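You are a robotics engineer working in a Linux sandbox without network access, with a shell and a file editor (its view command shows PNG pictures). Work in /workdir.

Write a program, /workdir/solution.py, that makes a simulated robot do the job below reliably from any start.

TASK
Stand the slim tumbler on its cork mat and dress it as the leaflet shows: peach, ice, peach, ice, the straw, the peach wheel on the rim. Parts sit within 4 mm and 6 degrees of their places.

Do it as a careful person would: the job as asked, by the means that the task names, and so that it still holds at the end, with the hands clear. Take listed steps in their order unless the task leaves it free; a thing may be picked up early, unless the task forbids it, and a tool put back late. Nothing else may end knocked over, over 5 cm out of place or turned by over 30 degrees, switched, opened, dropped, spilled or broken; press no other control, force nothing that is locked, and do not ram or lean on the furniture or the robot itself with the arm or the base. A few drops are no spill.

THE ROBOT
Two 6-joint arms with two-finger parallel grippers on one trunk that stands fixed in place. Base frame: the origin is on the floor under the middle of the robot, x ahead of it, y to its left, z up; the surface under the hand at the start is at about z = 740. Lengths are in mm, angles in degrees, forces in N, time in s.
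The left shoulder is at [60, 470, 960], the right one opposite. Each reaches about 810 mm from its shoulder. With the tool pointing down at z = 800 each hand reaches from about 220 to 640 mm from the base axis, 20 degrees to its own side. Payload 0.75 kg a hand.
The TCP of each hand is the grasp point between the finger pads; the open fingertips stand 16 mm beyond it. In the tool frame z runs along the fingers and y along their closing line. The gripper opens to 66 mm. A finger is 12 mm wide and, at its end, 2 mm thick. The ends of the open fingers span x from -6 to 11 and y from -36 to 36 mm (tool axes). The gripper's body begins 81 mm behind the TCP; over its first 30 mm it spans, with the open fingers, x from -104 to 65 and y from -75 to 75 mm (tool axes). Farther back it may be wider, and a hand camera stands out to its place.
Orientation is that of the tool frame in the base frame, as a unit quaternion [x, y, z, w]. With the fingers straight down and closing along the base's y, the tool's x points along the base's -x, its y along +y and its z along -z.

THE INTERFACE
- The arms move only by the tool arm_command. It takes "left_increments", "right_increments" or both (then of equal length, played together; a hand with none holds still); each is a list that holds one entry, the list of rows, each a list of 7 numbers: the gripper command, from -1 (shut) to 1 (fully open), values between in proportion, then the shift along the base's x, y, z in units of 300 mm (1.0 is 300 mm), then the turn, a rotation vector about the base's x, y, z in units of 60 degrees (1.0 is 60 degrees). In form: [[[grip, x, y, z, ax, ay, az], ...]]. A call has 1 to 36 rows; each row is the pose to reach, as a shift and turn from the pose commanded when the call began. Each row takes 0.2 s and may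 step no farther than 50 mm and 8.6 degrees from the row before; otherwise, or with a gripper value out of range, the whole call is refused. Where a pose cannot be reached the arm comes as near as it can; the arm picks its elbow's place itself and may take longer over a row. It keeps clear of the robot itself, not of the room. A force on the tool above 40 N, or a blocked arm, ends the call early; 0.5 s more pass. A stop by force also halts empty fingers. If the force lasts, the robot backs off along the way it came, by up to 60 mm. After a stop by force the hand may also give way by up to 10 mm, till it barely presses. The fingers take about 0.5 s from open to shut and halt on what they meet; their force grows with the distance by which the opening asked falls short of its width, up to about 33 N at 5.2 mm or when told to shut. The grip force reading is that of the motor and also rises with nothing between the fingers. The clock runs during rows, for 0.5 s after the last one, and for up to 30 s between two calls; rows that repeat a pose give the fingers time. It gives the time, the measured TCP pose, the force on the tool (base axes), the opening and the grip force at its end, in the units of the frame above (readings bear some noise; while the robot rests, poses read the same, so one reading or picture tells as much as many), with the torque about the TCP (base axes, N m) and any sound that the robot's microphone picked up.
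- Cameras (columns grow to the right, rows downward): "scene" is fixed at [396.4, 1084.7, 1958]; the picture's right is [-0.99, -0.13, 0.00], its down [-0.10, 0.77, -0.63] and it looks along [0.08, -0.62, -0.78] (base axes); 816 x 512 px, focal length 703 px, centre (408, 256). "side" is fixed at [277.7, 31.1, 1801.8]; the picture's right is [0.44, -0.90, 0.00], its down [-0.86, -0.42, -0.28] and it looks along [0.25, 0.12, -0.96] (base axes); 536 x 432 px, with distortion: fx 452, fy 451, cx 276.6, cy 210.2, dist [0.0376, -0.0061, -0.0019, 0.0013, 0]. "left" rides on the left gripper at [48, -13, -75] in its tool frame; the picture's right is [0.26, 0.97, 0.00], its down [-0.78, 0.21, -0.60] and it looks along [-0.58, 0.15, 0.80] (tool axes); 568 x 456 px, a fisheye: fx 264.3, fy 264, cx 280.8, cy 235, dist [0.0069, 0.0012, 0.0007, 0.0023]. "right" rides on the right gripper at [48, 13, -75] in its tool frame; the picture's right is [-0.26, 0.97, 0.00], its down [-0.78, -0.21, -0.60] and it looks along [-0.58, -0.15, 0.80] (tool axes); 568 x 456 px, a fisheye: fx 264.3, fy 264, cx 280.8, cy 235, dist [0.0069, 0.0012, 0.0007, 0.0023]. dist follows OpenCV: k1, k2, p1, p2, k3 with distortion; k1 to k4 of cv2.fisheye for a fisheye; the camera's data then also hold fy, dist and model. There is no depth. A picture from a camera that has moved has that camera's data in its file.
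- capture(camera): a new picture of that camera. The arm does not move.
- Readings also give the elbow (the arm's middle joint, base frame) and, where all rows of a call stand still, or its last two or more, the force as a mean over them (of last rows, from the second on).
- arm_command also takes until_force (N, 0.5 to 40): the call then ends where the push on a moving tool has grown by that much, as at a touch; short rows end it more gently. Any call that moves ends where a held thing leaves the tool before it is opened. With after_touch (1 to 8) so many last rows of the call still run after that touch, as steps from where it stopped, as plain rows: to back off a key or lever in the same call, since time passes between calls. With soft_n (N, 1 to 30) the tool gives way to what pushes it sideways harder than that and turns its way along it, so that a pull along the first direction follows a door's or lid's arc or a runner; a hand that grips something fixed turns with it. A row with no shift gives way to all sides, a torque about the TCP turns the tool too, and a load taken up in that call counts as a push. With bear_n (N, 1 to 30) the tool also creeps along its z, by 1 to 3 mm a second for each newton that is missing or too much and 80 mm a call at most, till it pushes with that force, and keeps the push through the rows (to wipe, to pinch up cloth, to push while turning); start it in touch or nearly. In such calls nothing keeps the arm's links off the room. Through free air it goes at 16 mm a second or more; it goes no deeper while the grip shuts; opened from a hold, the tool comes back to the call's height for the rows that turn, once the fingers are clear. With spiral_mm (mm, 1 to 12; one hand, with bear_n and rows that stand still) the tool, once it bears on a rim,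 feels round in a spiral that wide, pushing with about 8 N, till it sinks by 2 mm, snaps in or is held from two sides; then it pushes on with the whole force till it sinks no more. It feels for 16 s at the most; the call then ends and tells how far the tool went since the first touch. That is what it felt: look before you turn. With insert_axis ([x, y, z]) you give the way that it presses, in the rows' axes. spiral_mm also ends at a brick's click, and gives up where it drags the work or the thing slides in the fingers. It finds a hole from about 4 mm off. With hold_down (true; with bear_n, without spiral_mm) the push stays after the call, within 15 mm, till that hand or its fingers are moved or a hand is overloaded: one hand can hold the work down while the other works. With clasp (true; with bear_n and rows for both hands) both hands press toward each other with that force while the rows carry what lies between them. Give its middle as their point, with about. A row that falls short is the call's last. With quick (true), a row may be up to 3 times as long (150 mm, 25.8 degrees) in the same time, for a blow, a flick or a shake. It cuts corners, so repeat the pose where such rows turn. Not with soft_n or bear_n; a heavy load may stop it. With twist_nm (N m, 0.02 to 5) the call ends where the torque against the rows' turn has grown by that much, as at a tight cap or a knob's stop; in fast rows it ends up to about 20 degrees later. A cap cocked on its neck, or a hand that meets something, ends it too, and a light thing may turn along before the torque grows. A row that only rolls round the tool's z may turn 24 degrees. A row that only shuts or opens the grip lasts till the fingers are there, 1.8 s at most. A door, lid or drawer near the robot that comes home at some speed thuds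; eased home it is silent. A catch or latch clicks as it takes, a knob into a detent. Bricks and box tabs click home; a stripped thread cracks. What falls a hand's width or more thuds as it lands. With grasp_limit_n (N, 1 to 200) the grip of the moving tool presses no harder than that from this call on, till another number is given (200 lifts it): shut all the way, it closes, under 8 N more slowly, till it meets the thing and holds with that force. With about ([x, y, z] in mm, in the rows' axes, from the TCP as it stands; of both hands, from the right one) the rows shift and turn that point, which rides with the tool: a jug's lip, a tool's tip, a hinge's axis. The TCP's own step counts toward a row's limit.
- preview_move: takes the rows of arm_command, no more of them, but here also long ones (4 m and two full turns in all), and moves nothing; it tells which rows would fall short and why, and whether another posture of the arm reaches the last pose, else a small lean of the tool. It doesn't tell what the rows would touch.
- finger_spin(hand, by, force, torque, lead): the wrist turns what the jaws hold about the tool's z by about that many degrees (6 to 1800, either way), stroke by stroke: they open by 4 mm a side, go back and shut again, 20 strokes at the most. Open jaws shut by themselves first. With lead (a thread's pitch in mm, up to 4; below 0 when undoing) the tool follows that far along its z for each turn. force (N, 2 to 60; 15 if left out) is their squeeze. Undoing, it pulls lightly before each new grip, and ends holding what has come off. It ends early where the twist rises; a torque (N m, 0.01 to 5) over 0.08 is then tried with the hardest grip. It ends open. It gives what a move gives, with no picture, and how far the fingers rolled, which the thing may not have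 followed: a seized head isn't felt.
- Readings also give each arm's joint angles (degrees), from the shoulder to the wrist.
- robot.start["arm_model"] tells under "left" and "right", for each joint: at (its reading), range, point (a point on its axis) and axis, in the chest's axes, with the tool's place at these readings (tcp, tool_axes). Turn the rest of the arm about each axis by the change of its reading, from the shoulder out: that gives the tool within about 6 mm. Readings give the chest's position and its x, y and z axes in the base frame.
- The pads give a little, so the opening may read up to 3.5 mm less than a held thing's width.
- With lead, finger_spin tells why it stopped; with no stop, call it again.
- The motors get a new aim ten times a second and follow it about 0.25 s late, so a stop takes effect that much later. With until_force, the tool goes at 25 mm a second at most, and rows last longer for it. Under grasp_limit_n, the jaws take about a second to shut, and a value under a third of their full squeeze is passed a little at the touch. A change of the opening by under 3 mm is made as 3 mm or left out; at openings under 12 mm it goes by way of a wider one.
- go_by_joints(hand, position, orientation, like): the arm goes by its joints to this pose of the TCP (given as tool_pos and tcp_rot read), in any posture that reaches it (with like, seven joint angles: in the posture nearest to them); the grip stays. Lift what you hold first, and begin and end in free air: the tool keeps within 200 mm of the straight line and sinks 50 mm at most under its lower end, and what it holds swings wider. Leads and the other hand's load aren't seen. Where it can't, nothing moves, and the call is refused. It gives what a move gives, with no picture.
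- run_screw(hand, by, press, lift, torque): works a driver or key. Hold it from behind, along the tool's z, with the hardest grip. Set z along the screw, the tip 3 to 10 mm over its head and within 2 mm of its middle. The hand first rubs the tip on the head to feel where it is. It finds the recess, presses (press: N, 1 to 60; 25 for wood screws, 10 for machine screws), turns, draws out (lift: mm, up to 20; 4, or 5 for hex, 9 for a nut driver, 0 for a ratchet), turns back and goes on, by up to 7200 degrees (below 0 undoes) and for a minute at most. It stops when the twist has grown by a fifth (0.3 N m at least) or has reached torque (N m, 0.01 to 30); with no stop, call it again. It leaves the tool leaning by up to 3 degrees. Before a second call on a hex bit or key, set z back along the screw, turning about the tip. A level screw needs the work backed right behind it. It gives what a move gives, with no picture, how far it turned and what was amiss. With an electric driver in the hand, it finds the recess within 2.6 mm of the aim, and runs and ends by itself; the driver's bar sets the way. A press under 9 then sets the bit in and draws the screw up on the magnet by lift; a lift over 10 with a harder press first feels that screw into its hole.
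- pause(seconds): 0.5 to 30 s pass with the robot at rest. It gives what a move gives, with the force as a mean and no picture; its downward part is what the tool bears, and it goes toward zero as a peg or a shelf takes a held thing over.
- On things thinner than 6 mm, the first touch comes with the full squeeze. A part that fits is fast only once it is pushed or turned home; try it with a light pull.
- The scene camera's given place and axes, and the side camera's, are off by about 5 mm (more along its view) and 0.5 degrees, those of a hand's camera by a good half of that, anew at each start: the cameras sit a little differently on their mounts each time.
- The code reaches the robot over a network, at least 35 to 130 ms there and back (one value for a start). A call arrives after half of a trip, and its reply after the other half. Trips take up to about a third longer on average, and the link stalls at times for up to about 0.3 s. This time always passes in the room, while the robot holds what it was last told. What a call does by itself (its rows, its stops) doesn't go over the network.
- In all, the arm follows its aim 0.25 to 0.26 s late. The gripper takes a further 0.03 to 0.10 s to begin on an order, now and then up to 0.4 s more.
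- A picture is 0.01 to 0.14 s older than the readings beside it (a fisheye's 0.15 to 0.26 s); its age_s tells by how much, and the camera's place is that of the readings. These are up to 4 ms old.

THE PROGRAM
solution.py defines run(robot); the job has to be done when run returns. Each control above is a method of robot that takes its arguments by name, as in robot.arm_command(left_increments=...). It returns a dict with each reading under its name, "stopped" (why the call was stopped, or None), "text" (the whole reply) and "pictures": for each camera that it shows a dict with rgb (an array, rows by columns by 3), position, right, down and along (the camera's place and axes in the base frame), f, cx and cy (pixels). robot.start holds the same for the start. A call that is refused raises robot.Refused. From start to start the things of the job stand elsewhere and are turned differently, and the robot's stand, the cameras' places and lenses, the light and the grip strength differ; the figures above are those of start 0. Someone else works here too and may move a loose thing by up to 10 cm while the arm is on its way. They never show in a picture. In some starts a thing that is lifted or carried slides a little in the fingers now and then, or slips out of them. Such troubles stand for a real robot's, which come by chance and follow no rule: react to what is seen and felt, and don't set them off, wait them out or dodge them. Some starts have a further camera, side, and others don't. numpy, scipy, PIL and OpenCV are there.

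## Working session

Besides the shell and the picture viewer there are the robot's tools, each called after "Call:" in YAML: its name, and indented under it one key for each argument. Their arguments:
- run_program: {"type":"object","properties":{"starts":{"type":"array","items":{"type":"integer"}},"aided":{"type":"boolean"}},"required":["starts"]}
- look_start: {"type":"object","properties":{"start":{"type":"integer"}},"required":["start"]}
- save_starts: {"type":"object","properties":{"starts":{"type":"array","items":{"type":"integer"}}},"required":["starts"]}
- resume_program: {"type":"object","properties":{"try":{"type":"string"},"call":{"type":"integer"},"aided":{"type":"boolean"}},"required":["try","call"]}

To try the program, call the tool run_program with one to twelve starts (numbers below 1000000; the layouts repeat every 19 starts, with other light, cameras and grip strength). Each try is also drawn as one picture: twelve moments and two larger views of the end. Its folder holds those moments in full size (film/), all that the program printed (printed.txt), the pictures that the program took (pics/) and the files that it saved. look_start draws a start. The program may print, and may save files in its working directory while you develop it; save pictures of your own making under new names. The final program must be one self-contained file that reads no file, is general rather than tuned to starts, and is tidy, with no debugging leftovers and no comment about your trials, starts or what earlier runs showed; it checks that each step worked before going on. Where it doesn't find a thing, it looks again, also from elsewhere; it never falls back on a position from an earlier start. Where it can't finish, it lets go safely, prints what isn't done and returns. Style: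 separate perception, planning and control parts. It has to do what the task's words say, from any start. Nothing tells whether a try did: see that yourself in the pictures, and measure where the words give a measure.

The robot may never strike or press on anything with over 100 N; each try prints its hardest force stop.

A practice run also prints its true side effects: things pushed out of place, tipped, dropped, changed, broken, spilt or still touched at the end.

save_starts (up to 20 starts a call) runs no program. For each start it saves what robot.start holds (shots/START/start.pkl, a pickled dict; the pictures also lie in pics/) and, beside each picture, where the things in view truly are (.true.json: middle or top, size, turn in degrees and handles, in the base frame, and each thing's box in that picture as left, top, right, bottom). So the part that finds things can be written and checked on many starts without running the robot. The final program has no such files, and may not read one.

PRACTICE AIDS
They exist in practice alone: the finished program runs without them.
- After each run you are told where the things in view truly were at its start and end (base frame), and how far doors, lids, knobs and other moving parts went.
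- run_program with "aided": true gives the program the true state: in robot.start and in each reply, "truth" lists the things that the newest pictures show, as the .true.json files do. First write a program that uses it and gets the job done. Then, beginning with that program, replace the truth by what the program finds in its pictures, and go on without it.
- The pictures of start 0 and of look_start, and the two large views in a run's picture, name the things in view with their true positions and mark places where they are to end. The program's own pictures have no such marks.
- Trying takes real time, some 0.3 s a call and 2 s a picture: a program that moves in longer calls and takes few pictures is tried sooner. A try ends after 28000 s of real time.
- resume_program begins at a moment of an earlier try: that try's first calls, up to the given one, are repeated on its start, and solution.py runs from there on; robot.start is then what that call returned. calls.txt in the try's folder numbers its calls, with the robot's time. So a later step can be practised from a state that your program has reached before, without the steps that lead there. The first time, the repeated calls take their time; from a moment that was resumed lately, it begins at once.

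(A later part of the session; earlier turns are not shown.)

```bash
cd /workdir; cat src/p6_job.py
```

```text
# ======================================================================================
# The job: finding, taking and carrying
# ======================================================================================

@dataclass
class Grip:
    """How a thing is taken."""
    force: float        # or None for a pinch
    opening: float      # of the fingers on their way in
    width: float        # of the thing between them
    depth: float        # how far the thing stands out over the pads


class Worker:
    """The skills that the steps share."""
    HOMES = {PEACH: "board", WHEEL: "board", ICE: "pan", STRAW: "stand"}
    CLOSE_VIEWS = [(140, 25, 0), (110, 30, 30), (110, 30, -30)]     # height, lean, swing
    LOOKOUTS = {"left": [(540, 310), (450, 90), (560, 520), (620, 130), (400, 300), (400, 520)],
                "right": [(520, -110), (420, -200), (420, 0)]}
    PARKING = {"left": (400, 480), "right": (400, -340)}

    def __init__(self, robot):
        self.robot = robot
        self.world = World(robot.start)
        self.eyes = Eyes(robot, self.world)
        self.arms = {side: Arm(robot, self.world, side) for side in SIDES}
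        self.left, self.right = self.arms["left"], self.arms["right"]
        self.things, self.where, self.place = self.world.things, self.world.where, self.world.place
        self.done = set()

    def park(self, arm):
        point = np.array([*self.PARKING[arm.side], 1010.0])
        goal = hand_at(point, arm.plan.outward(point), 15)
        if length(twist_between(arm.tool, goal)) > 30:
            arm.travel(goal)

    def survey(self):
        """Takes stock with the fixed cameras and from over the middle of the table."""
        large = [self.things[name] for name in ("glass", "mat", "board", "pan", "stand")]
        for camera, data in self.robot.start["pictures"].items():
            if camera not in SIDES:
                self.eyes.look(camera, self.world.develop(camera, data))
                for thing in large:
                    if thing.pose is None:
                        self.eyes.spot(thing)
        self.park(self.right)
        self.view(self.left, np.array([*self.LOOKOUTS["left"][0], TABLE]), 290)

    def view(self, arm, point, height, lean=15.0, swing=0.0):
        """Looks at a place with a hand's camera, and drops from the world what is plainly not there."""
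        arm.travel(arm.plan.view(point * [1, 1, 0] + TABLE * UP, height, lean, swing))
        for thing, seen in self.eyes.look(arm.side).items():
            if seen is False and thing.holder is None and thing.fit.visible > 0.8:
                print("gone", thing.name, round(thing.fit.support, 2))  # dbg
                self.world.lose(thing)

    def find(self, thing):
        """Searches from one viewpoint after another till the thing's place is known."""
        if thing.pose is None and not any(self.search(thing)):
            raise Trouble(f"the {thing.name} is not to be found")

    def search(self, thing):
        arm = self.right if thing.kind in (STAND, STRAW) else self.left
        small, last = thing.kind in self.HOMES, thing.last_place
        if small:
            home = self.things[self.HOMES[thing.kind]]
            for height, lean, swing in self.CLOSE_VIEWS:
                self.find(home)
                self.view(arm, self.place(home), height + 110 * (thing.kind is STRAW), lean, swing)
                if home.pose is not None:
                    self.spot_contents(home)
                yield thing.pose is not None
        elif last is not None:
            yield self.eyes.spot(thing, around(last, 130))
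        if last is not None:
            self.view(arm, last, 200 if small else 290)
            yield self.eyes.spot(thing, around(last, 160))
        for point in self.LOOKOUTS[arm.side]:
            for camera in self.world.cameras.keys() - set(SIDES) if not small else ():
                self.eyes.look(camera)
                yield self.eyes.spot(thing)
            self.view(arm, np.array([*point, TABLE]), 200 if small else 290)
            yield self.eyes.spot(thing)

    def spot_contents(self, home):
        for name in ("wheel", "peach 1", "peach 2", "ice 1", "ice 2", "straw"):
            thing, point = self.things[name], self.place(home)
            if self.HOMES[thing.kind] == home.name and thing.pose is None and thing not in self.done:
                if thing.kind is STRAW:
                    self.eyes.spot_at(thing, pose(point + (STRAW.height - STAND.height) * UP), [3, 3, 0.3, 2, 2, 0])
                else:
                    self.eyes.spot(thing, around(point, 1.4 * home.kind.radius), self.world.ground(point))

    def miss(self, thing):
        if thing.holder is None:
            self.world.lose(thing)
        raise Trouble(f"the {thing.name} is not where it was")

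    def confirm(self, arm, thing):
        """Looks with the hand's camera, and fails if the thing is not where it was."""
        if self.eyes.look(arm.side)[thing] is False:
            self.miss(thing)

    def take(self, arm, thing, choose, grip):
        """Comes in along the thing's z to the hand's pose that choose gives, and shuts the fingers."""
        def backed(distance):
            T = self.where(thing)
            return shifted(T @ grasp, distance * T[:3, 2])

        grasp = inverse(self.where(thing)) @ choose()
        arm.opening = FULL_WIDTH
        arm.travel(arm.plan.within_reach(backed(grip.depth + 70)))
        self.confirm(arm, thing)
        arm.opening = grip.opening
        grasp = inverse(self.where(thing)) @ choose()
        for distance in (grip.depth + 35, grip.depth + 12, 0):
            arm.slide(backed(distance), 14.0)
            if distance < grip.depth + 20:
                arm.settle(backed(distance))
            self.confirm(arm, thing)
        arm.settle(backed(0), across=1.0, down=1.5, angle=1.0)
        held = inverse(arm.tool) @ self.where(thing)
        width = arm.shut(grip.force) if grip.force else arm.pinch(grip.width)
        print("took", thing.name, "off", (held @ grasp)[:3, 3], "width", width)  # dbg
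        if not -5 < width - grip.width < 6:
            arm.open(grip.opening)
            self.miss(thing)
        self.world.put(thing, centred(held, thing.kind), [0.8, 0.5, 0.8, 0.7, 1.0, 1.0], arm.side)
        arm.held_width = width
        if thing.kind is STRAW:
            self.eyes.stripes = None
            self.check_load(arm)

    def check_load(self, arm, target=None):
        """Measures how the load lies in the fingers now, and where the thing is that it goes to."""
        thing = self.world.load(arm.side)
        lever = thing.pose[:3, 3] - PAD
        self.world.loosen(thing.span, [0.05 if thing.kind is STRAW else 0.4, 0.1, 0.6, 0.2, 0.7, 0.2], lever)
        seen = self.eyes.look(arm.side)
        if arm.width < 0.6 * arm.held_width or thing.kind in (WHEEL, STRAW) and not self.eyes.shows_load(thing):
            self.world.lose(thing)
            raise Trouble(f"the {thing.name} has slipped out of the fingers")
        if seen[thing] is False and thing.kind is not ICE:
            self.world.loosen(thing.span, [5, 0.5, 8, 2, 8, 2], lever)
            seen[thing] = self.world.measure(self.eyes.picture, thing)
            print("slid?", thing.name, seen[thing])  # dbg
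        if seen[target] is False:
            self.miss(target)

    def let_go(self, arm, spreads, wider=FULL_WIDTH):
        thing = self.world.load(arm.side)
        T = self.where(thing)
        arm.open(arm.width + wider)
        self.world.put(thing, T, spreads)


# ======================================================================================
# The job: its steps
# ======================================================================================

class Job(Worker):
    TRIES = 5
    PIECES = ("peach 1", "ice 1", "peach 2", "ice 2")
    PIECE_GRIPS = {PEACH: Grip(3, 40, PEACH_SIDE, 7), ICE: Grip(12, 48, ICE_SIDE, 18)}
    STRAW_GRIP = Grip(None, 40, 5.3, 12)

    def __init__(self, robot):
        super().__init__(robot)
        self.glass, self.mat, self.straw, self.wheel = (self.things[n] for n in ("glass", "mat", "straw", "wheel"))
        self.filled, self.obstacles = 0.0, []
        self.straw_tip = None      # from the middle of the glass

    def seat(self):
        return self.place(self.mat) + (GLASS_HEIGHT - MAT_RECESS) * UP

    def stand_glass(self):
        arm, glass, mat, seat = self.left, self.glass, self.mat, self.seat

        def choose():
            point, heading = self.place(glass) - 28 * UP, arm.plan.outward(seat())
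            options = [(abs(lean - 20) / 3 + abs(swing) / 10 + arm.plan.strain(hand_at(seat(), heading, lean)),
                        hand_at(point, arm.plan.outward(point) + swing, lean))
                       for lean in range(10, 50, 5) for swing in (-30, -15, 0, 15, 30)]
            return arm.plan.choose(options, FULL_WIDTH, [glass])

        def over_seat(height):
            return holding(glass.pose, pose(seat() + height * UP), arm.plan.outward(seat()))

        self.find(mat)
        if glass.holder is None:
            self.find(glass)
            self.take(arm, glass, choose, Grip(25, FULL_WIDTH, 2 * GLASS_RADIUS, 28))
            arm.rise(26, 10.0)
        self.check_load(arm)
        arm.travel(over_seat(22), level=True, step=14.0, gap=10.0)
        for height in (14, 9, 9):
            self.check_load(arm, mat)
            self.world.measure_foot(self.eyes.picture)
            arm.reach(over_seat(height), 8.0)
        for height in (3, -2):
            arm.slide(over_seat(height), 3.0)
        foot = placed(self.where(glass), -GLASS_HEIGHT * UP)
        arm.open()
        self.world.put(glass, pose([*foot[:2], seat()[2]]), [2, 2, 1, 0.15, 0.15, 0])
        self.world.loosen(mat.span, [1.5, 1.5, 0, 0, 0, 0])
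        for height in (0, 60):
            arm.rise(height, 14.0)
            self.confirm(arm, glass)
            self.world.measure_foot(self.eyes.picture)
        offset = self.place(glass) - seat()
        print("glass offset", offset, "tilt", round(angle_between(self.where(glass)[:3, 2], UP), 1))  # dbg
        if length(offset) > 3.2:
            raise Trouble("the glass is not in the middle of its mat")

    def look_into_glass(self):
        self.left.opening = FULL_WIDTH
        self.left.travel(self.left.plan.view_down(self.place(self.glass) + 120 * UP))
        self.confirm(self.left, self.glass)

    def add_piece(self, piece):
        arm, glass, grip = self.left, self.glass, self.PIECE_GRIPS[piece.kind]
        raised = grip.width / 2 - grip.depth    # the pads over the piece's middle

        def choose():
            T, over = self.where(piece), self.place(glass) + 50 * UP
            costs = {lean: abs(lean - 18) / 3 + min(arm.plan.strain(hand_at(over, arm.plan.outward(over), lean)), 30)
                     for lean in range(0, 55, 6)}
            options = [(cost + abs(askew) / 2 + abs(bank),
                        hand_at(T[:3, 3] + raised * UP, bearing(T[:3, 0]) + quarter + askew, lean, bank))
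                       for (lean, cost), quarter, askew, bank
                       in itertools.product(costs.items(), (0, 90, 180, 270), (0, -12, 12), (0, -9, 9))]
            return arm.plan.choose(options, grip.opening, [piece])

        def over_glass(height):
            return holding(piece.pose, pose(self.place(glass) + height * UP), arm.plan.outward(self.place(glass)))

        self.find(glass)
        if piece.holder is None:
            self.find(piece)
            self.take(arm, piece, choose, grip)
            arm.rise(45)
        self.check_load(arm)
        arm.travel(over_glass(52))
        for height in (26, 26, 8, -3 - raised):
            self.check_load(arm, glass)
            arm.reach(over_glass(height))
        arm.open(arm.width + 3.5)
        self.world.lose(piece)
        arm.rise(35, 12.0)
        self.look_into_glass()
        T = self.eyes.spot_in_glass(piece, GLASS_DEPTH - self.filled - 15)
        if T is None:
            raise Trouble(f"the {piece.name} has not landed in the glass")
        self.filled += 30.5
        self.obstacles.append((placed(T, piece.kind.shape), 1.5 if piece.kind is ICE else 0.0))
        self.done.add(piece)

    def fetch_straw(self):
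        arm, straw = self.right, self.straw

        def choose():
            T = self.where(straw)
            heading = arm.plan.outward(T[:3, 3]) - bearing(T[:3, 0])
            options = [(abs(swing - 30) / 10 + abs(lean - 70) / 5, T @ hand_at(0 * UP, heading + swing, lean))
                       for swing in range(-45, 61, 15) for lean in (60, 70)]
            return arm.plan.choose(options, 40, [straw], rise=110)

        self.park(self.left)
        self.find(straw)
        self.take(arm, straw, choose, replace(self.STRAW_GRIP, depth=STRAW_LENGTH / 2))
        arm.slide(shifted(arm.tool, 65 * self.where(straw)[:3, 2]), 10.0)

    def hand_over(self):
        giver, taker, straw = self.right, self.left, self.straw
        meeting = pose((420, 0, 930), turn(25 * direction(190)))
        giver.travel(holding(straw.pose, meeting, 90))
        self.check_load(giver)

        def choose():
            T = self.where(straw)
            facing = heading_of(inverse(T) @ giver.tool) + 180
            return T @ hand_at((STRAW_LENGTH / 2 - self.STRAW_GRIP.depth) * UP, facing, 29)

        self.take(taker, straw, choose, self.STRAW_GRIP)
        giver.open(30)
        giver.slide(giver.tool @ pose((0, 0, -50)), 14.0)
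        giver.opening = FULL_WIDTH
        self.park(giver)

    def sink_straw(self, side):
        """Slides the straw down along the wall till it stops. Returns how deep its tip has got."""
        arm, straw, glass = self.left, self.straw, self.glass
        out = direction(side)

        def upright(depth):
            centre = self.place(glass) + 18 * out + (STRAW_LENGTH / 2 - depth) * UP
            return holding(straw.pose, pose(centre), arm.plan.outward(centre))

        def depth_of_tip():
            return self.place(glass)[2] - placed(self.where(straw), -STRAW_LENGTH / 2 * UP)[2]

        self.check_load(arm)
        arm.travel(upright(-25))
        for depth in (-8, -8, 8):
            self.check_load(arm, glass)
            arm.reach(upright(depth), 7.0)
        entry = shifted(upright(0), 2.5 * out - self.place(glass))
        room = placed(entry, PAD)[2] - 14
        start, slid = straw.pose, 0.0
        for depth in [*np.arange(9, min(GLASS_DEPTH + 4, room), 11.5), min(GLASS_DEPTH + 4, room)]:
            goal = shifted(entry, self.place(glass) - depth * UP)
            goal = swung(goal, placed(goal, PAD), (1.8 + depth / 60) * np.cross(out, UP))
            arm.slide(goal, 6.0, rest=1)
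            arm.settle(goal, across=1.5, down=5.0, angle=1.0, tries=2)
            self.check_load(arm)
            before, slid = slid, placed(inverse(start), PAD)[2] - placed(inverse(straw.pose), PAD)[2]
            print("  straw", depth, round(depth_of_tip(), 1), "slid", round(slid, 1), round(straw.fit.support, 2))  # dbg
            if slid - before > 3 or slid > 7:
                break
        return depth_of_tip()

    def release_straw(self):
        arm, straw = self.left, self.straw
        self.straw_tip = (placed(self.where(straw), -STRAW_LENGTH / 2 * UP) - self.place(self.glass)) * [1, 1, 0]
        arm.open(14)
        self.world.lose(straw)
        arm.rise(35, 8.0)
        arm.open()

    def measure_straw(self):
        """Finds the straw in the glass. Returns its lean."""
        arm, glass = self.left, self.glass
        for swing in (0, -25, 25):
            self.find(glass)
            rim = self.place(glass)
            arm.travel(hand_at(rim + 70 * UP, arm.plan.outward(rim) + swing, 29))
            self.confirm(arm, glass)
            if self.eyes.spot_straw_in_glass(self.straw, self.place(glass) + self.straw_tip - GLASS_DEPTH * UP):
                return angle_between(self.straw.pose[:3, 2], UP)
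        raise Trouble("the straw does not show in the glass")

    def right_straw(self):
        """While the straw leans, takes it again and moves its tip under the place where it rests."""
        arm, straw = self.left, self.straw

        def choose():
            T = self.where(straw)
            heading = arm.plan.outward(T[:3, 3]) - bearing(T[:3, 0])
            options = [(abs(swing) / 10, T @ hand_at((STRAW_LENGTH / 2 - self.STRAW_GRIP.depth) * UP, heading + swing, 29))
                       for swing in (0, -20, 20)]
            return arm.plan.choose(options, 40, [straw], rise=30)

        if straw.holder is not None:
            self.release_straw()
        for _ in range(3):
            lean = self.measure_straw()
            if lean < 4.5:
                return
            self.take(arm, straw, choose, self.STRAW_GRIP)
            T = self.where(straw)
            upright = swung(arm.tool, T[:3, 3], (lean - 1) * unit(np.cross(T[:3, 2], UP)))
            arm.rise(4, 3.0)
            arm.reach(shifted(upright, 4 * UP), 3.0)
            arm.slide(upright, 3.0)
            self.check_load(arm)
            self.release_straw()
        self.measure_straw()

    def add_straw(self):
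        arm, straw, glass = self.left, self.straw, self.glass
        self.find(glass)
        if straw.holder is None:
            self.fetch_straw()
        if straw.holder == "right":
            self.hand_over()
        side = widest_gap(self.obstacles)
        depth = self.sink_straw(side)
        if depth < GLASS_DEPTH - 20:
            self.obstacles.append((ring(4, 0) + GLASS_BORE * direction(side), 0.0))
            arm.rise(depth + 20, 10.0)
            raise Trouble("a piece is in the straw's way")
        self.release_straw()
        self.done.add(straw)

    def add_wheel(self):
        arm, wheel, glass = self.left, self.wheel, self.glass

        def on_rim(side, height):
            return self.place(glass) + 27.6 * direction(side) + (WHEEL_RADIUS - WHEEL_SLIT + height) * UP

        def places(held):
            return [(abs(swing) / 6, holding(held, pose(on_rim(side, 0)), side + flip), side, side + flip)
                    for swing in range(-90, 91, 15) for side in [bearing(self.place(glass) - self.place(self.straw)) + swing] for flip in (0, 180)]

        def choose():
            T, options = self.where(wheel), []
            for lean in range(0, 50, 5):
                grasp = hand_at(12 * UP, 0, lean)
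                cost = abs(lean - 22) / 3 + min(cost + arm.plan.strain(shifted(at, 45 * UP))
                                                for cost, at, *_ in places(inverse(grasp)) if cost < 6)
                options += [(min(cost, 50), T @ hand_at(12 * UP, flip, lean)) for flip in (0, 180)]
            return arm.plan.choose(options, 30, [wheel], rise=40)

        self.find(glass)
        if self.straw.pose is None:
            self.measure_straw()
        if wheel.holder is None:
            self.find(wheel)
            self.take(arm, wheel, choose, Grip(None, 30, WHEEL_THICKNESS, 13))
            arm.rise(40, 8.0)
        self.check_load(arm)
        _, side, heading = arm.plan.choose(places(wheel.pose), 22, [glass], rise=45)

        def over_rim(height):
            return holding(wheel.pose, pose(on_rim(side, height)), heading)

        arm.travel(over_rim(45))
        for height in (27, 27, 13, 4):
            self.check_load(arm, glass)
            arm.reach(over_rim(height), 5.0)
            print("  wheel", height, wheel.pose[:3, 3], round(wheel.fit.visible, 2), round(wheel.fit.support, 2))  # dbg
        self.check_load(arm)
        arm.slide(over_rim(-1.5), 3.0)
        self.let_go(arm, [2, 2, 2, 2, 0.5, 2], 10)
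        arm.rise(35, 8.0)
        arm.open()
        self.confirm(arm, wheel)
        self.look_into_glass()
        print("wheel", side, heading, self.place(wheel) - on_rim(side, 0), wheel.pose[:3, 1])  # dbg

    def recover(self):
        """Finds out what the hands still hold."""
        for arm in self.arms.values():
            with suppress(Trouble):
                if self.world.load(arm.side) is not None:
                    self.check_load(arm)
            if self.world.load(arm.side) is None and arm.opening < 15:
                arm.open(arm.width + 10)

    def complete(self, step):
        for _ in range(self.TRIES):
            try:
                step()
                return True
            except Trouble as trouble:
                print(f"Trying again, as {trouble}.")
                self.recover()
        return False

    def steps(self):
        pieces = [(name, partial(self.add_piece, self.things[name])) for name in self.PIECES]
        return [("the survey", self.survey), ("the glass on its mat", self.stand_glass), *pieces,
                ("the straw", self.add_straw), ("the straw upright", self.right_straw),
                ("the wheel", self.add_wheel)]

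    def run(self):
        steps = self.steps()
        for index, (title, step) in enumerate(steps):
            if not self.complete(step):
                print("Not done:", ", ".join(title for title, _ in steps[index:]))
                return
        self.park(self.left)
        self.eyes.look("scene")


def run(robot):
    Job(robot).run()
```

```bash
cd /workdir; cat src/p1_geometry.py src/p3_eyes.py
```

```text
"""Dresses the peach drink glass: tumbler on its mat, peach, ice, peach, ice, straw, wheel.

Perception fits the outlines of the things to the pictures. One Kalman filter holds their
poses together with the errors of the cameras and of the arms' readings. Planning picks
hand poses that are in reach and clear of the things. Control drives the soft arms to
such poses. The job runs the steps, checks each one and repeats what went wrong.

Lengths are in mm and angles in degrees. A pose is a 4x4 matrix. A twist is a small shift
and a small turn about the pose's own origin.
"""
import itertools
from collections import defaultdict
from contextlib import suppress
from dataclasses import dataclass, replace
from functools import lru_cache, partial

import cv2
import numpy as np
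from scipy.ndimage import map_coordinates
from scipy.spatial.transform import Rotation

# ======================================================================================
# Geometry
# ======================================================================================

TABLE = 740.0
UP = np.array([0.0, 0.0, 1.0])
SIDES = ("left", "right")


def unit(v):
    v = np.asarray(v, float)
    return v / np.maximum(np.linalg.norm(v, axis=-1, keepdims=True), 1e-12)


def length(v):
    return float(np.linalg.norm(v))


def wrapped(angle, period=360.0):
    return (angle + period / 2) % period - period / 2


def bearing(v):
    return float(np.degrees(np.arctan2(v[1], v[0])))


def direction(heading):
    return np.array([np.cos(np.radians(heading)), np.sin(np.radians(heading)), 0.0])


def angle_between(a, b):
    return float(np.degrees(np.arccos(np.clip(unit(a) @ unit(b), -1, 1))))


def turn(vector):
    return cv2.Rodrigues(np.radians(np.asarray(vector, float)))[0]


def turn_onto(a, b):
    """The smallest rotation that brings direction a onto direction b."""
    return turn(unit(np.cross(a, b)) * angle_between(a, b))


def from_axes(axes):
    u, _, vt = np.linalg.svd(np.array(axes, float).T)
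    return u @ vt


def pose(position=(0, 0, 0), rotation=np.eye(3)):
    T = np.eye(4)
    T[:3, :3], T[:3, 3] = rotation, position
    return T


def inverse(T):
    return pose(-T[:3, :3].T @ T[:3, 3], T[:3, :3].T)


def placed(T, points):
    return np.asarray(points, float) @ T[:3, :3].T + T[:3, 3]


def shifted(T, shift):
    return pose(T[:3, 3] + shift, T[:3, :3])


def swung(T, pivot, vector):
    R = turn(vector)
    return pose(pivot - R @ pivot, R) @ T


def nudged(T, twist):
    return pose(T[:3, 3] + twist[:3], turn(twist[3:]) @ T[:3, :3])


def twist_between(A, B):
    spin = Rotation.from_matrix(B[:3, :3] @ A[:3, :3].T).as_rotvec(degrees=True)
    return np.r_[B[:3, 3] - A[:3, 3], spin]


def twists_at(offset, twists):
    """Twists (as columns) of a rigid body, told about a point that lies offset away."""
    swing = np.cross(np.radians(twists[3:].T), offset).T
    return np.vstack([twists[:3] + swing, twists[3:]])


def ring(radius, z, count=48):
    return np.array([radius * direction(a) + z * UP for a in np.arange(count) * 360 / count])


def rounded_rectangle(a, b, radius, z):
    corners = [(1, 1), (-1, 1), (-1, -1), (1, -1)]
    return np.array([[sx * (a / 2 - radius), sy * (b / 2 - radius), z] + radius * direction(90 * k + s)
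                     for k, (sx, sy) in enumerate(corners) for s in np.linspace(0, 90, 5)])


def rounded_cube(side, radius):
    layers = []
    for sign, slope in itertools.product((-1, 1), np.radians([0, 30, 60, 90])):
        inset = radius * (1 - np.cos(slope))
        z = sign * (side / 2 - radius * (1 - np.sin(slope)))
        layers.append(rounded_rectangle(side - 2 * inset, side - 2 * inset, radius - inset, z))
    return np.vstack(layers)


class Kinematics:
    """One arm's six joints, from the model that the robot gives."""
    JOINTS = [0, 1, 3, 4, 5, 6]

    def __init__(self, start, side):
        model, chest = start["arm_model"][side], np.array(start["chest position"])
        self.rest = np.array(model["at"])[self.JOINTS]
        self.limits = np.array(model["range"])[self.JOINTS]
        self.points = np.array(model["point"])[self.JOINTS] + chest
        self.axes = unit(np.array(model["axis"])[self.JOINTS])
        self.rest_pose = pose(np.array(model["tcp"]) + chest, from_axes(model["tool_axes"]))
        self.shoulder = self.points[1]

    def forward(self, joints):
        """The tool's pose, its twist per degree of each joint, and the joints' places."""
        T, axes, points = np.eye(4), [], []
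        for axis, point, angle in zip(self.axes, self.points, joints - self.rest):
            axes.append(T[:3, :3] @ axis)
            points.append(placed(T, point))
            R = turn(axis * angle)
            T = T @ pose(point - R @ point, R)
        T, axes, points = T @ self.rest_pose, np.array(axes), np.array(points)
        return T, np.vstack([np.radians(np.cross(axes, T[:3, 3] - points)).T, axes.T]), points

    def solve(self, goal, joints):
        """The joints nearest to the given ones that bring the tool to the goal."""
        joints = np.array(joints, float)
        for _ in range(40):
            T, J, _ = self.forward(joints)
            step = np.linalg.solve(J.T @ J + 1e-4 * np.eye(6), J.T @ twist_between(T, goal))
            joints += step * min(1.0, 15 / max(abs(step).max(), 1e-9))
            if abs(step).max() < 1e-3:
                break
        return joints

class Eyes:
    """Takes pictures and keeps the world up to date with them."""
    SURE = 0.42     # the least score of a find

    def __init__(self, robot, world):
        self.robot, self.world = robot, world
        self.picture, self.calibrated = None, set()
        self.last_inside, self.stripes = None, None

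    def capture(self, camera):
        data = self.robot.capture(camera=camera)["pictures"][camera]
        self.picture = self.world.develop(camera, data)
        if camera in SIDES and camera not in self.calibrated and self.world.calibrate_mount(self.picture):
            self.calibrated.add(camera)
        return self.picture

    def look(self, camera, picture=None):
        """Measures the known things in a new picture, the large ones first. Returns which of them it shows."""
        self.picture = picture or self.capture(camera)
        things = [thing for thing in self.world.known()
                  if thing.kind is not ICE or length(self.world.place(thing) - self.picture.eye) < 300]
        seen = defaultdict(lambda: None, self.world.observe(self.picture, things))
        straw = self.world.things["straw"]
        if straw.holder is not None and camera in SIDES and seen[straw] is not False:
            self.track_straw(straw)
        return seen

    def spot(self, thing, area=WORK_AREA, ground=TABLE):
        """Searches the last picture for a thing and, if it is there, takes it into the world."""
        world, picture, kind = self.world, self.picture, thing.kind
        hidden = world.hidden(picture, thing)
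        taken = [world.place(other) for other in world.known() if other.kind.channel == kind.channel]
        for score, T in candidates(picture, kind, ground + kind.height, area, hidden):
            if score > self.SURE and all(length(T[:2, 3] - place[:2]) > 20 for place in taken):
                ray = T[:3, 3] - picture.eye
                T = shifted(T, ray * (world.ground(T[:3, 3]) + kind.height - T[2, 3]) / ray[2])
                tilt = 1.5 if kind is ICE else 0.3
                world.put(thing, T, [25, 25, 0.5, tilt, tilt, 8 if kind.period else 0])
                if world.measure(picture, thing, search=False):
                    return True
                thing.pose = None
        return False

    def spot_at(self, thing, T, spreads):
        """Searches the last picture for a thing near a pose."""
        self.world.put(thing, T, spreads)
        if not self.world.measure(self.picture, thing):
            thing.pose = None
        return thing.pose is not None

    def spot_in_glass(self, piece, depth):
        """Finds the piece that is new in the last picture, which looks down into the glass.

        Returns its pose from the middle of the rim, or None.
        """
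        picture, rim, kind = self.picture, self.world.place(self.world.things["glass"]), piece.kind
        marks = ring(GLASS_BORE, -120, 8)
        if kind is ICE:
            earlier, earlier_rim = self.last_inside
            picture.compare(earlier, rim + marks, earlier_rim + marks)
            kind = replace(kind, channel="change", level=35)
        hidden = picture.blind | 1 - picture.region(rim + ring(GLASS_BORE - 1, -18), 0)
        score, T = best_turn(picture, kind, rim - depth * UP, [4, 4, 1.5, 6, 6, 8], hidden)
        print("in glass", piece.name, round(score, 2), T is not None and (T[:3, 3] - rim, round(wrapped(bearing(T[:3, 0]), 90))))  # dbg
        if score < 0.12:
            return None
        self.last_inside = picture, rim
        return shifted(T, -rim)

    def spot_straw_in_glass(self, straw, tip):
        """Searches the last picture for the straw, which stands on this point in the glass."""
        world, picture = self.world, self.picture
        grid = np.stack(np.meshgrid(*[np.arange(-25, 25, 0.7)] * 2, [0]), -1).reshape(-1, 3)
        axes = unit(world.place(world.things["glass"]) + grid[np.linalg.norm(grid, axis=1) < GLASS_BORE - 1] - tip)
        scores = (abs(picture.stripes(tip, axes, STRAW_LENGTH - np.arange(3 * STRIPE_PITCH)))
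                  - 0.5 * picture.redness(tip, axes, STRAW_LENGTH + np.arange(2, 14)).mean(1))
        axis = axes[np.argmax(scores)]
        print("straw in glass", round(scores.max(), 2), round(angle_between(axis, UP), 1), tip + 95 * axis - world.place(world.things["glass"]))  # dbg
        if scores.max() > 0.12:
            world.put(straw, pose(tip + STRAW_LENGTH / 2 * axis, turn_onto(UP, axis)), [2, 2, 0.5, 1, 1, 0])
        return scores.max() > 0.12

    def shows_load(self, thing):
        """Whether the last picture has the held straw or wheel next to the pads."""
        picture, T = self.picture, self.world.where(thing)
        if thing.kind is STRAW:
            along = placed(inverse(thing.pose), PAD)[2] - 10 - np.arange(STRIPE_PITCH)
            print("load", thing.name, round(abs(picture.stripes(T[:3, 3], T[:3, 2], along)), 2))  # dbg
            return abs(picture.stripes(T[:3, 3], T[:3, 2], along)) > 0.08
        region = picture.region(placed(T, thing.kind.shape), 0) > picture.blind
        return region.any() and picture.shown(thing.kind)[region].mean() > 0.3

    def track_straw(self, straw):
        """Corrects the held straw by its stripes: its lean toward the camera, and its slide in the fingers."""
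        world, picture = self.world, self.picture
        tool, T = world.tool(straw.holder), world.where(straw)
        pads = placed(tool, PAD)
        gripped = placed(inverse(T), pads)[2]
        along = np.arange(STRAW_LENGTH / 2 - 10, 6 - STRAW_LENGTH / 2, -0.5)
        points = placed(T, along[:, None] * UP)
        sunk = world.inside("glass", points)
        clear = (nearest(picture.blind, picture.pixels(points)) == 0) & (abs(along - gripped) > 5) & ~sunk
        if sunk.any():
            off = (placed(T, -STRAW_LENGTH / 2 * UP) - world.place(world.things["glass"])) * [1, 1, 0]
            beyond_wall = max(length(off) - (GLASS_BORE - STRAW_RADIUS), 0)
            T = swung(T, pads, np.degrees(beyond_wall / (gripped + STRAW_LENGTH / 2)) * np.cross(UP, unit(off)))
        elif picture.camera == "left" and clear.sum() > 150:
            axis = unit(np.cross(picture.eye - pads, T[:3, 2]))
            T = max((swung(T, pads, angle * axis) for angle in np.arange(-6, 6, 0.1)),
                    key=lambda T: abs(picture.stripes(T[:3, 3], T[:3, 2], along[clear])))
        below = along[clear & (along < gripped)][:76]
        if picture.camera == straw.holder and len(below) > 30:
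            stripes = picture.stripes(T[:3, 3], T[:3, 2], below)
            self.stripes = self.stripes or stripes
            likely = 3.5 if sunk.any() else -3.5
            slid = np.angle(stripes / self.stripes) * STRIPE_PITCH / (2 * np.pi)
            T = T @ pose((likely + wrapped(slid - likely, STRIPE_PITCH)) * UP)
        straw.pose = inverse(tool) @ T
```

```bash
cd /workdir; sed -n 1,330p src/p2_perception.py
```

```text
# ======================================================================================
# The things
# ======================================================================================

GLASS_RADIUS, GLASS_BORE, GLASS_HEIGHT, GLASS_DEPTH = 29.0, 26.0, 160.0, 146.0
MAT_RECESS = 6.0
STRAW_RADIUS, STRAW_LENGTH = 3.0, 190.0
STRIPE_RADIUS, STRIPE_PITCH = 2.5, 19.0     # the straw's stripes, as the pictures show them
WHEEL_RADIUS, WHEEL_THICKNESS, WHEEL_SLIT = 25.0, 10.0, 21.0
PEACH_SIDE, ICE_SIDE = 27.5, 33.0


@dataclass(eq=False)
class Kind:
    """What a thing looks like: a convex shape that stands out in one colour channel."""
    shape: np.ndarray
    channel: str
    level: float            # the channel's usual step at the outline
    height: float = 0.0     # of its origin over what it stands on
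    period: float = 0.0     # the turn about its z after which it looks the same; 0 if round
    radius: float = 0.0     # of the blob that it makes, seen from above
    tall: bool = False      # whether it may hide other things
    share: float = 1.0      # the part of the outline that shows in the channel
    lumps: float = 0.1      # how far the true outline strays from the shape
    bulk: np.ndarray = None     # points all over it, where the shape alone won't do

    def __post_init__(self):
        self.bulk = self.shape if self.bulk is None else self.bulk


MAT = Kind(np.vstack([ring(46.9, -11), ring(48.7, -1.5), ring(47.3, 0)]), "warm", 35, 11, 0, 48)
GLASS = Kind(np.vstack([ring(r, z) for r, z in [(29.6, -18.2), (30, -2.2), (29.4, -0.6), (27.8, 0)]]),
             "pink", 22, GLASS_HEIGHT, 0, 29, True,
             bulk=np.vstack([ring(GLASS_RADIUS, z, 24) for z in np.linspace(-GLASS_HEIGHT, 0, 9)]))
FOOT = Kind(np.vstack([ring(GLASS_RADIUS, z - GLASS_HEIGHT) for z in (0, 35)]), "cool", 35)    # of the glass, against the mat
BOARD = Kind(np.vstack([rounded_rectangle(169.3, 109.3, 3, z) for z in (-10, 0)]), "warm", 35, 10, 180, 66)
PAN = Kind(np.vstack([rounded_rectangle(142, 91.5, 12, -0.7), rounded_rectangle(120, 70, 11, -12)]),
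           "warm", 25, 12, 180, 55)
PAN_FLOOR = rounded_rectangle(120, 70, 10, -10)
STAND = Kind(rounded_cube(50, 1), "warm", 35, 25, 90, 30, True)
PEACH = Kind(rounded_cube(PEACH_SIDE, 2.2), "yellow", 70, 14.4, 90, 17, True)
ICE = Kind(rounded_cube(ICE_SIDE, 6), "rough", 60, 17.5, 90, 19, True, lumps=0.5)
WHEEL = Kind(np.vstack([ring(WHEEL_RADIUS, s * WHEEL_THICKNESS / 2)[:, [0, 2, 1]] for s in (-1, 1)]),
             "yellow", 70, 36, 180, 17, True)
STRAW = Kind(np.vstack([ring(STRIPE_RADIUS, s * STRAW_LENGTH / 2, 12) for s in (-1, 1)]), "pink", 90, 101, 0, 3, True,
             share=0.5, bulk=np.vstack([ring(STRAW_RADIUS, z * STRAW_LENGTH, 4) for z in np.linspace(-0.5, 0.5, 39)]))
STRAW_END = replace(STRAW, shape=np.vstack([ring(STRIPE_RADIUS, STRAW_LENGTH / 2 - z, 12) for z in (0, 65)]))

PAD = np.array([3.0, 0.0, 12.0])    # where the fingers touch what they hold, in the tool frame
# Cuts through a finger in the tool frame: z, then the spans of x and of y beyond half the opening.
FINGER_CUTS = [(16.35, (-1.94, 7.95), (0.0, 1.7)), (-14, (-12.7, 14.05), (2.9, 14.9)),
               (-36, (-21, 22), (4.5, 27)), (-62, (-30, 31), (3, 44)), (-82, (-30, 31), (3, 44))]


def finger_part(width, sign, part):
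    return np.array([[x, sign * (width / 2 + y), z]
                     for z, xs, ys in FINGER_CUTS[part:part + 2] for x in xs for y in ys])


# ======================================================================================
# Perception: pictures
# ======================================================================================

class Picture:
    """One picture with its lens, its colours balanced on the blue table."""
    TABLE_COLOUR = np.array([125.0, 143.0, 163.0], np.float32)
    FISHEYE_FIELD = 63.0

    def __init__(self, camera, data):
        self.camera, self.data = camera, data
        self.fisheye = data.get("model") == "fisheye"
        self.pose = pose(data["position"], from_axes([data["right"], data["down"], data["along"]]))
        self.rgb = cv2.GaussianBlur(np.asarray(data["rgb"], np.float32), (0, 0), 0.6)
        self.blind = np.zeros(self.rgb.shape[:2], np.uint8)
        if self.fisheye:
            self.blind[:] = 1
            centre = (round(data["cx"]), round(data["cy"]))
            cv2.circle(self.blind, centre, int(data["f"] * np.radians(self.FISHEYE_FIELD)), 0, -1)
        self.blind[:2], self.blind[-2:], self.blind[:, :2], self.blind[:, -2:] = 1, 1, 1, 1
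        self.channels = {}

    @property
    def eye(self):
        return self.pose[:3, 3]

    def pixels(self, points):
        x, y, z = np.moveaxis((points - self.eye) @ self.pose[:3, :3], -1, 0)
        k = self.data.get("dist", [0.0] * 5)
        if self.fisheye:
            r = np.hypot(x, y) + 1e-9
            t = np.minimum(np.arctan2(r, z), 1.8)
            scale = t * np.polyval([k[3], k[2], k[1], k[0], 1], t * t) / r
            a, b = x * scale, y * scale
        else:
            a, b = x / np.maximum(z, 1), y / np.maximum(z, 1)
            r2 = np.minimum(a * a + b * b, 2.0)
            scale = np.polyval([k[4], k[1], k[0], 1], r2)
            a, b = (a * scale + 2 * k[2] * a * b + k[3] * (r2 + 2 * a * a),
                    b * scale + 2 * k[3] * a * b + k[2] * (r2 + 2 * b * b))
        f = self.data["f"]
        return np.stack([f * a + self.data["cx"], self.data.get("fy", f) * b + self.data["cy"]], -1)

    def scale_at(self, point):
        """Pixels per mm at this point."""
        return self.data["f"] / length(point - self.eye)

    def balance(self, gain):
        """Scales the colours to give the table its own. The given gain serves if too little of it shows."""
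        grid = np.stack(np.meshgrid(np.arange(380, 760, 8), np.arange(-220, 660, 8), [TABLE]), -1).reshape(-1, 3)
        uv = self.pixels(grid)
        colours = nearest(self.rgb, uv)[nearest(self.blind, uv) == 0]
        colours = colours[colours[:, 2] > max(60, 0.6 * np.median(colours[:, 2]))] if len(colours) else colours
        if len(colours) > 150:
            blueness = colours[:, 2] / (colours[:, 0] + 1)
            gain = self.TABLE_COLOUR / np.median(colours[blueness >= np.quantile(blueness, 0.35)], axis=0)
        self.rgb = self.rgb * gain
        return gain

    def channel(self, name):
        if name not in self.channels:
            r, g, b = np.moveaxis(self.rgb, -1, 0)
            self.channels[name] = {
                "warm": lambda: r - b * self.TABLE_COLOUR[0] / self.TABLE_COLOUR[2],
                "cool": lambda: np.clip(55 - self.channel("warm"), 0, 55),
                "pink": lambda: np.maximum(r - 2 * g + b, 0),
                "yellow": lambda: np.maximum((r + g) / 2 - b, 0),
                "dark": lambda: np.maximum(160 - self.rgb.max(2), 0),
                "rough": lambda: self.roughness((r + g + b) / 3),
            }[name]()
        return self.channels[name]

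    def roughness(self, grey):
        """Patches of texture that stand out from the grain. Clear ice shows in no other way."""
        slope = np.hypot(cv2.Sobel(grey, -1, 1, 0), cv2.Sobel(grey, -1, 0, 1)) / 8
        grain = np.quantile(slope[self.blind == 0], 0.3)
        rough = np.clip(35 * (slope - 3 * grain - 0.5), 0, 90).astype(np.float32)
        return cv2.morphologyEx(rough, cv2.MORPH_CLOSE, cv2.getStructuringElement(cv2.MORPH_ELLIPSE, (9, 9)))

    def compare(self, earlier, points, earlier_points):
        """Adds the channel "change": what differs from an earlier picture, laid over this one at the points."""
        warp = cv2.estimateAffine2D(earlier.pixels(earlier_points), self.pixels(points), method=cv2.LMEDS)[0]
        change = cv2.GaussianBlur(self.rgb - cv2.warpAffine(earlier.rgb, warp, self.rgb.shape[1::-1]), (0, 0), 1.3)
        change = np.minimum(np.linalg.norm(change, axis=2), 60)
        self.channels["change"] = cv2.morphologyEx(change, cv2.MORPH_CLOSE, np.ones((4, 4)))

    def redness(self, origins, axes, along):
        """How red straws with these origins and axes would be, at these distances along them."""
        origins, axes = np.broadcast_arrays(origins, axes)
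        facing = unit(np.cross(axes, np.cross(self.eye - origins, axes)))
        uv = self.pixels((origins + STRAW_RADIUS * facing)[..., None, :] + along[:, None] * axes[..., None, :])
        pink, red = (map_coordinates(image, [uv[..., 1], uv[..., 0]], order=1)
                     for image in (self.channel("pink"), self.rgb[..., 0]))
        return pink / (red + 10)

    def stripes(self, origins, axes, along):
        """The stripes on such straws as complex numbers: their strength and phase."""
        phase = 2 * np.pi * along / STRIPE_PITCH
        waves = np.linalg.pinv(np.c_[np.cos(phase), np.sin(phase), np.ones(len(phase))])
        return self.redness(origins, axes, along) @ (waves[0] + 1j * waves[1])

    def shown(self, kind):
        """How much each pixel looks like a thing of this kind, from 0 to 1."""
        return np.clip(self.channel(kind.channel) / (1.5 * kind.level), 0, 1)

    def cover(self, mask, points, margin):
        """Marks in the mask what the convex hull of the points hides."""
        outline = Outline(self, points, 6)
        if len(outline.uv) > 2:
            polygon = [np.round(outline.uv).astype(np.int32)]
            cv2.fillPoly(mask, polygon, 1)
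            cv2.polylines(mask, polygon, True, 1, 2 * margin + 1)

    def region(self, points, margin):
        mask = np.zeros_like(self.blind)
        self.cover(mask, points, margin)
        return mask


def nearest(image, uv):
    columns = np.clip(np.round(uv[..., 0]).astype(int), 0, image.shape[1] - 1)
    rows = np.clip(np.round(uv[..., 1]).astype(int), 0, image.shape[0] - 1)
    return image[rows, columns]


class Outline:
    """Evenly spaced points on the outline of a convex shape, as a picture would show it."""

    def __init__(self, picture, corners, spacing=3.0):
        self.picture = picture
        rays = unit(corners - picture.eye)
        middle = unit(rays.min(0) + rays.max(0))
        if (rays @ middle).min() < 0.05 or (rays @ picture.pose[:3, 2]).max() < 0.2:
            self.points, self.uv, self.normals = np.zeros((0, 3)), np.zeros((0, 2)), np.zeros((0, 2))
            return
        flat = rays @ turn_onto(UP, middle)
        first = cv2.convexHull((1000 * flat[:, :2] / flat[:, 2:]).astype(np.float32), returnPoints=False).ravel()
        second = np.roll(first, -1)
        spans = np.linalg.norm(rays[first] - rays[second], axis=1) * picture.data["f"]
        ends = np.r_[0, np.cumsum(spans)]
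        count = int(np.clip(ends[-1] / spacing, 24, 240))
        along = (np.arange(count) + 0.5) * ends[-1] / count
        k = np.searchsorted(ends, along) - 1
        a, b = corners[first[k]], corners[second[k]]
        self.points = a + (b - a) * ((along - ends[k]) / spans[k])[:, None]
        self.uv = picture.pixels(self.points)
        tangents = unit(picture.pixels(self.points + 0.05 * unit(b - a)) - self.uv)
        self.normals = tangents[:, ::-1] * [1, -1] * np.sign(picture.pose[:3, 2] @ middle + 1.0)

    def motion(self, origin):
        """How the points move in the picture with a twist of the shape about the origin."""
        slopes = np.stack([self.picture.pixels(self.points + 0.05 * e) - self.uv for e in np.eye(3)], -1) / 0.05
        return np.concatenate([slopes, np.radians(np.cross((self.points - origin)[:, None], slopes))], -1)

    def in_sight(self, hidden):
        return nearest(hidden, self.uv) == 0

    def contrast(self, shown, hidden, shifts, reach):
        """For each set of shifts of the points, the mean step from outside to inside."""
        uv = self.uv + shifts
        seen = nearest(hidden, uv) == 0
        steps = nearest(shown, uv - reach * self.normals) - nearest(shown, uv + reach * self.normals)
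        return (steps * seen).sum(-1) / np.maximum(seen.sum(-1), 0.6 * len(self.uv))

    def edges(self, channel, reach):
        """For each point, how far outward the picture's best edge lies, and its step."""
        offsets = np.arange(-reach - 2, reach + 2.01, 0.5)
        uv = self.uv[:, None] + offsets[:, None] * self.normals[:, None]
        profile = map_coordinates(channel, [uv[..., 1], uv[..., 0]], order=1, mode="nearest")
        steps, offsets = profile[:, :-6] - profile[:, 6:], offsets[3:-3]
        best = np.clip(np.argmax(steps * np.exp(-0.5 * (offsets / reach) ** 2), 1), 1, len(offsets) - 2)
        before, peak, after = (steps[np.arange(len(best)), best + k] for k in (-1, 0, 1))
        fine = np.clip(0.5 * (before - after) / np.minimum(before - 2 * peak + after, -1e-6), -1, 1)
        return offsets[best] + 0.5 * fine, peak


@dataclass
class Match:
    """A shape fitted to a picture. Its unknowns are scaled to a prior spread of one."""
    values: np.ndarray
    covariance: np.ndarray
    visible: float = 0.0    # the part of the outline that is in sight
    support: float = 0.0    # the part of that which lies on an edge
    contrast: float = 0.0


def coarse_match(picture, kind, T, root, hidden):
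    """Tries the poses within the prior, given by its root, on a grid."""
    corners = placed(T, kind.shape)
    outline = Outline(picture, corners, 7)
    seen = outline.in_sight(hidden)
    if not len(seen):
        return np.zeros(6)
    motion = outline.motion(T[:3, 3]) @ root
    used = motion[seen] if seen.mean() > 0.3 else motion
    _, spreads, axes = np.linalg.svd(used.reshape(-1, 6) / np.sqrt(len(used)), full_matrices=False)
    step = max(1.5, np.cbrt(np.prod(np.maximum(7 * spreads[:3], 2)) / 12000))
    ticks = [np.arange(-n, n + 1) * step / max(s, 1e-6) for s in spreads[:3] for n in [int(3.5 * s / step)]]
    grid = np.stack(np.meshgrid(*ticks), -1).reshape(-1, 3)
    grid = grid[(grid ** 2).sum(1) < 3.6 ** 2] @ axes[:3]
    scores = outline.contrast(picture.shown(kind), hidden, np.einsum("pij,gj->gpi", motion, grid), max(2.0, step))
    return grid[np.argmax(scores - 0.006 * (grid ** 2).sum(1))]


def match(picture, kind, T, root, hidden, search=True):
    """Fits the outline of a shape near pose T to the edges in a picture."""
    values = coarse_match(picture, kind, T, root, hidden) if search else np.zeros(6)
    channel = picture.shown(kind) * 1.5 * kind.level if kind is MAT else picture.channel(kind.channel)
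    scale = picture.scale_at(T[:3, 3])
    growth, drift, noise = 0.4 + 0.15 * scale, 0.15 + 0.1 * scale, 0.7 + kind.lumps * scale
    for reach in (6, 4, 3, 2.5, 2.5):
        moved = nudged(T, root @ values)
        outline = Outline(picture, placed(moved, kind.shape))
        seen = outline.in_sight(hidden)
        if seen.sum() < 8:
            return Match(values, np.eye(6))
        offsets, steps = outline.edges(channel, reach)
        good = seen & (steps > 0.3 * kind.level)
        if kind.share < 1:      # stripes don't show where the ends are
            heights = placed(inverse(moved), outline.points)[:, 2]
            good &= (heights > kind.shape[:, 2].min() + 0.01) & (heights < kind.shape[:, 2].max() - 0.01)
        rows = np.einsum("pi,pij->pj", outline.normals, outline.motion(moved[:3, 3])) @ root
        A = np.c_[rows, np.full(len(rows), growth), drift * outline.normals][good]
        wanted = (offsets + rows @ values)[good]
        unknowns = np.r_[values, 0, 0, 0]
        for softness in (reach, reach / 2, 1.0):
            weights = 1 / (1 + ((wanted - A @ unknowns) / (softness * noise)) ** 2) / noise ** 2
            covariance = np.linalg.inv((A.T * weights) @ A + np.eye(9))
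            unknowns = covariance @ (A.T * weights) @ wanted
        values = unknowns[:6]
    support = (abs(wanted - A @ unknowns) < 1.5 * noise).sum() / seen.sum() / kind.share
    contrast = outline.contrast(picture.shown(kind), hidden, 0.0, 2.0) / kind.share
    return Match(values, covariance[:6, :6], seen.mean(), support, float(contrast))


# ======================================================================================
# Perception: the estimate of the world
# ======================================================================================

class Body:
    """A camera or a thing. Its pose is in the base frame, or in the tool frame of its holder."""

    def __init__(self, name, kind, span):
        self.name, self.kind, self.span = name, kind, span
        self.pose, self.holder, self.fit = None, None, None
        self.last_place = None      # where it was when it went missing


class ArmModel:
    """Where an arm's tool truly is: its readings plus a joint offset, a sag and a wobble."""
    OFFSET = np.array([1.5, 1.5, 1.5, 2.5, 2.5, 2.5])
    SAG = np.array([0.0, 0.5, 0.5, 0.7, 0.7, 0.0])
    WOBBLE = np.array([0.04, 0.06, 0.06, 0.12, 0.12, 0.12])

    def __init__(self, start, side, span):
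        self.side, self.span = side, span
        self.kinematics = Kinematics(start, side)
        self.errors = np.zeros(18)
        self.read(start)

    def read(self, reply):
        rotation = Rotation.from_quat(reply[self.side + "_tcp_rot"]).as_matrix()
        self.reading = pose(reply[self.side + "_tool_pos"], rotation)
        self.joints = np.array(reply[self.side + "_joint angles"])[Kinematics.JOINTS]
        self.width = reply[self.side + "_grip_width"]

    def error_terms(self):
        T, J, points = self.kinematics.forward(self.joints)
        levers = np.cross(placed(T, [0, 0, -100]) - points, -UP)
        return np.hstack([np.eye(6), np.diag((levers * J[3:].T).sum(1) / 500), np.eye(6)])
```

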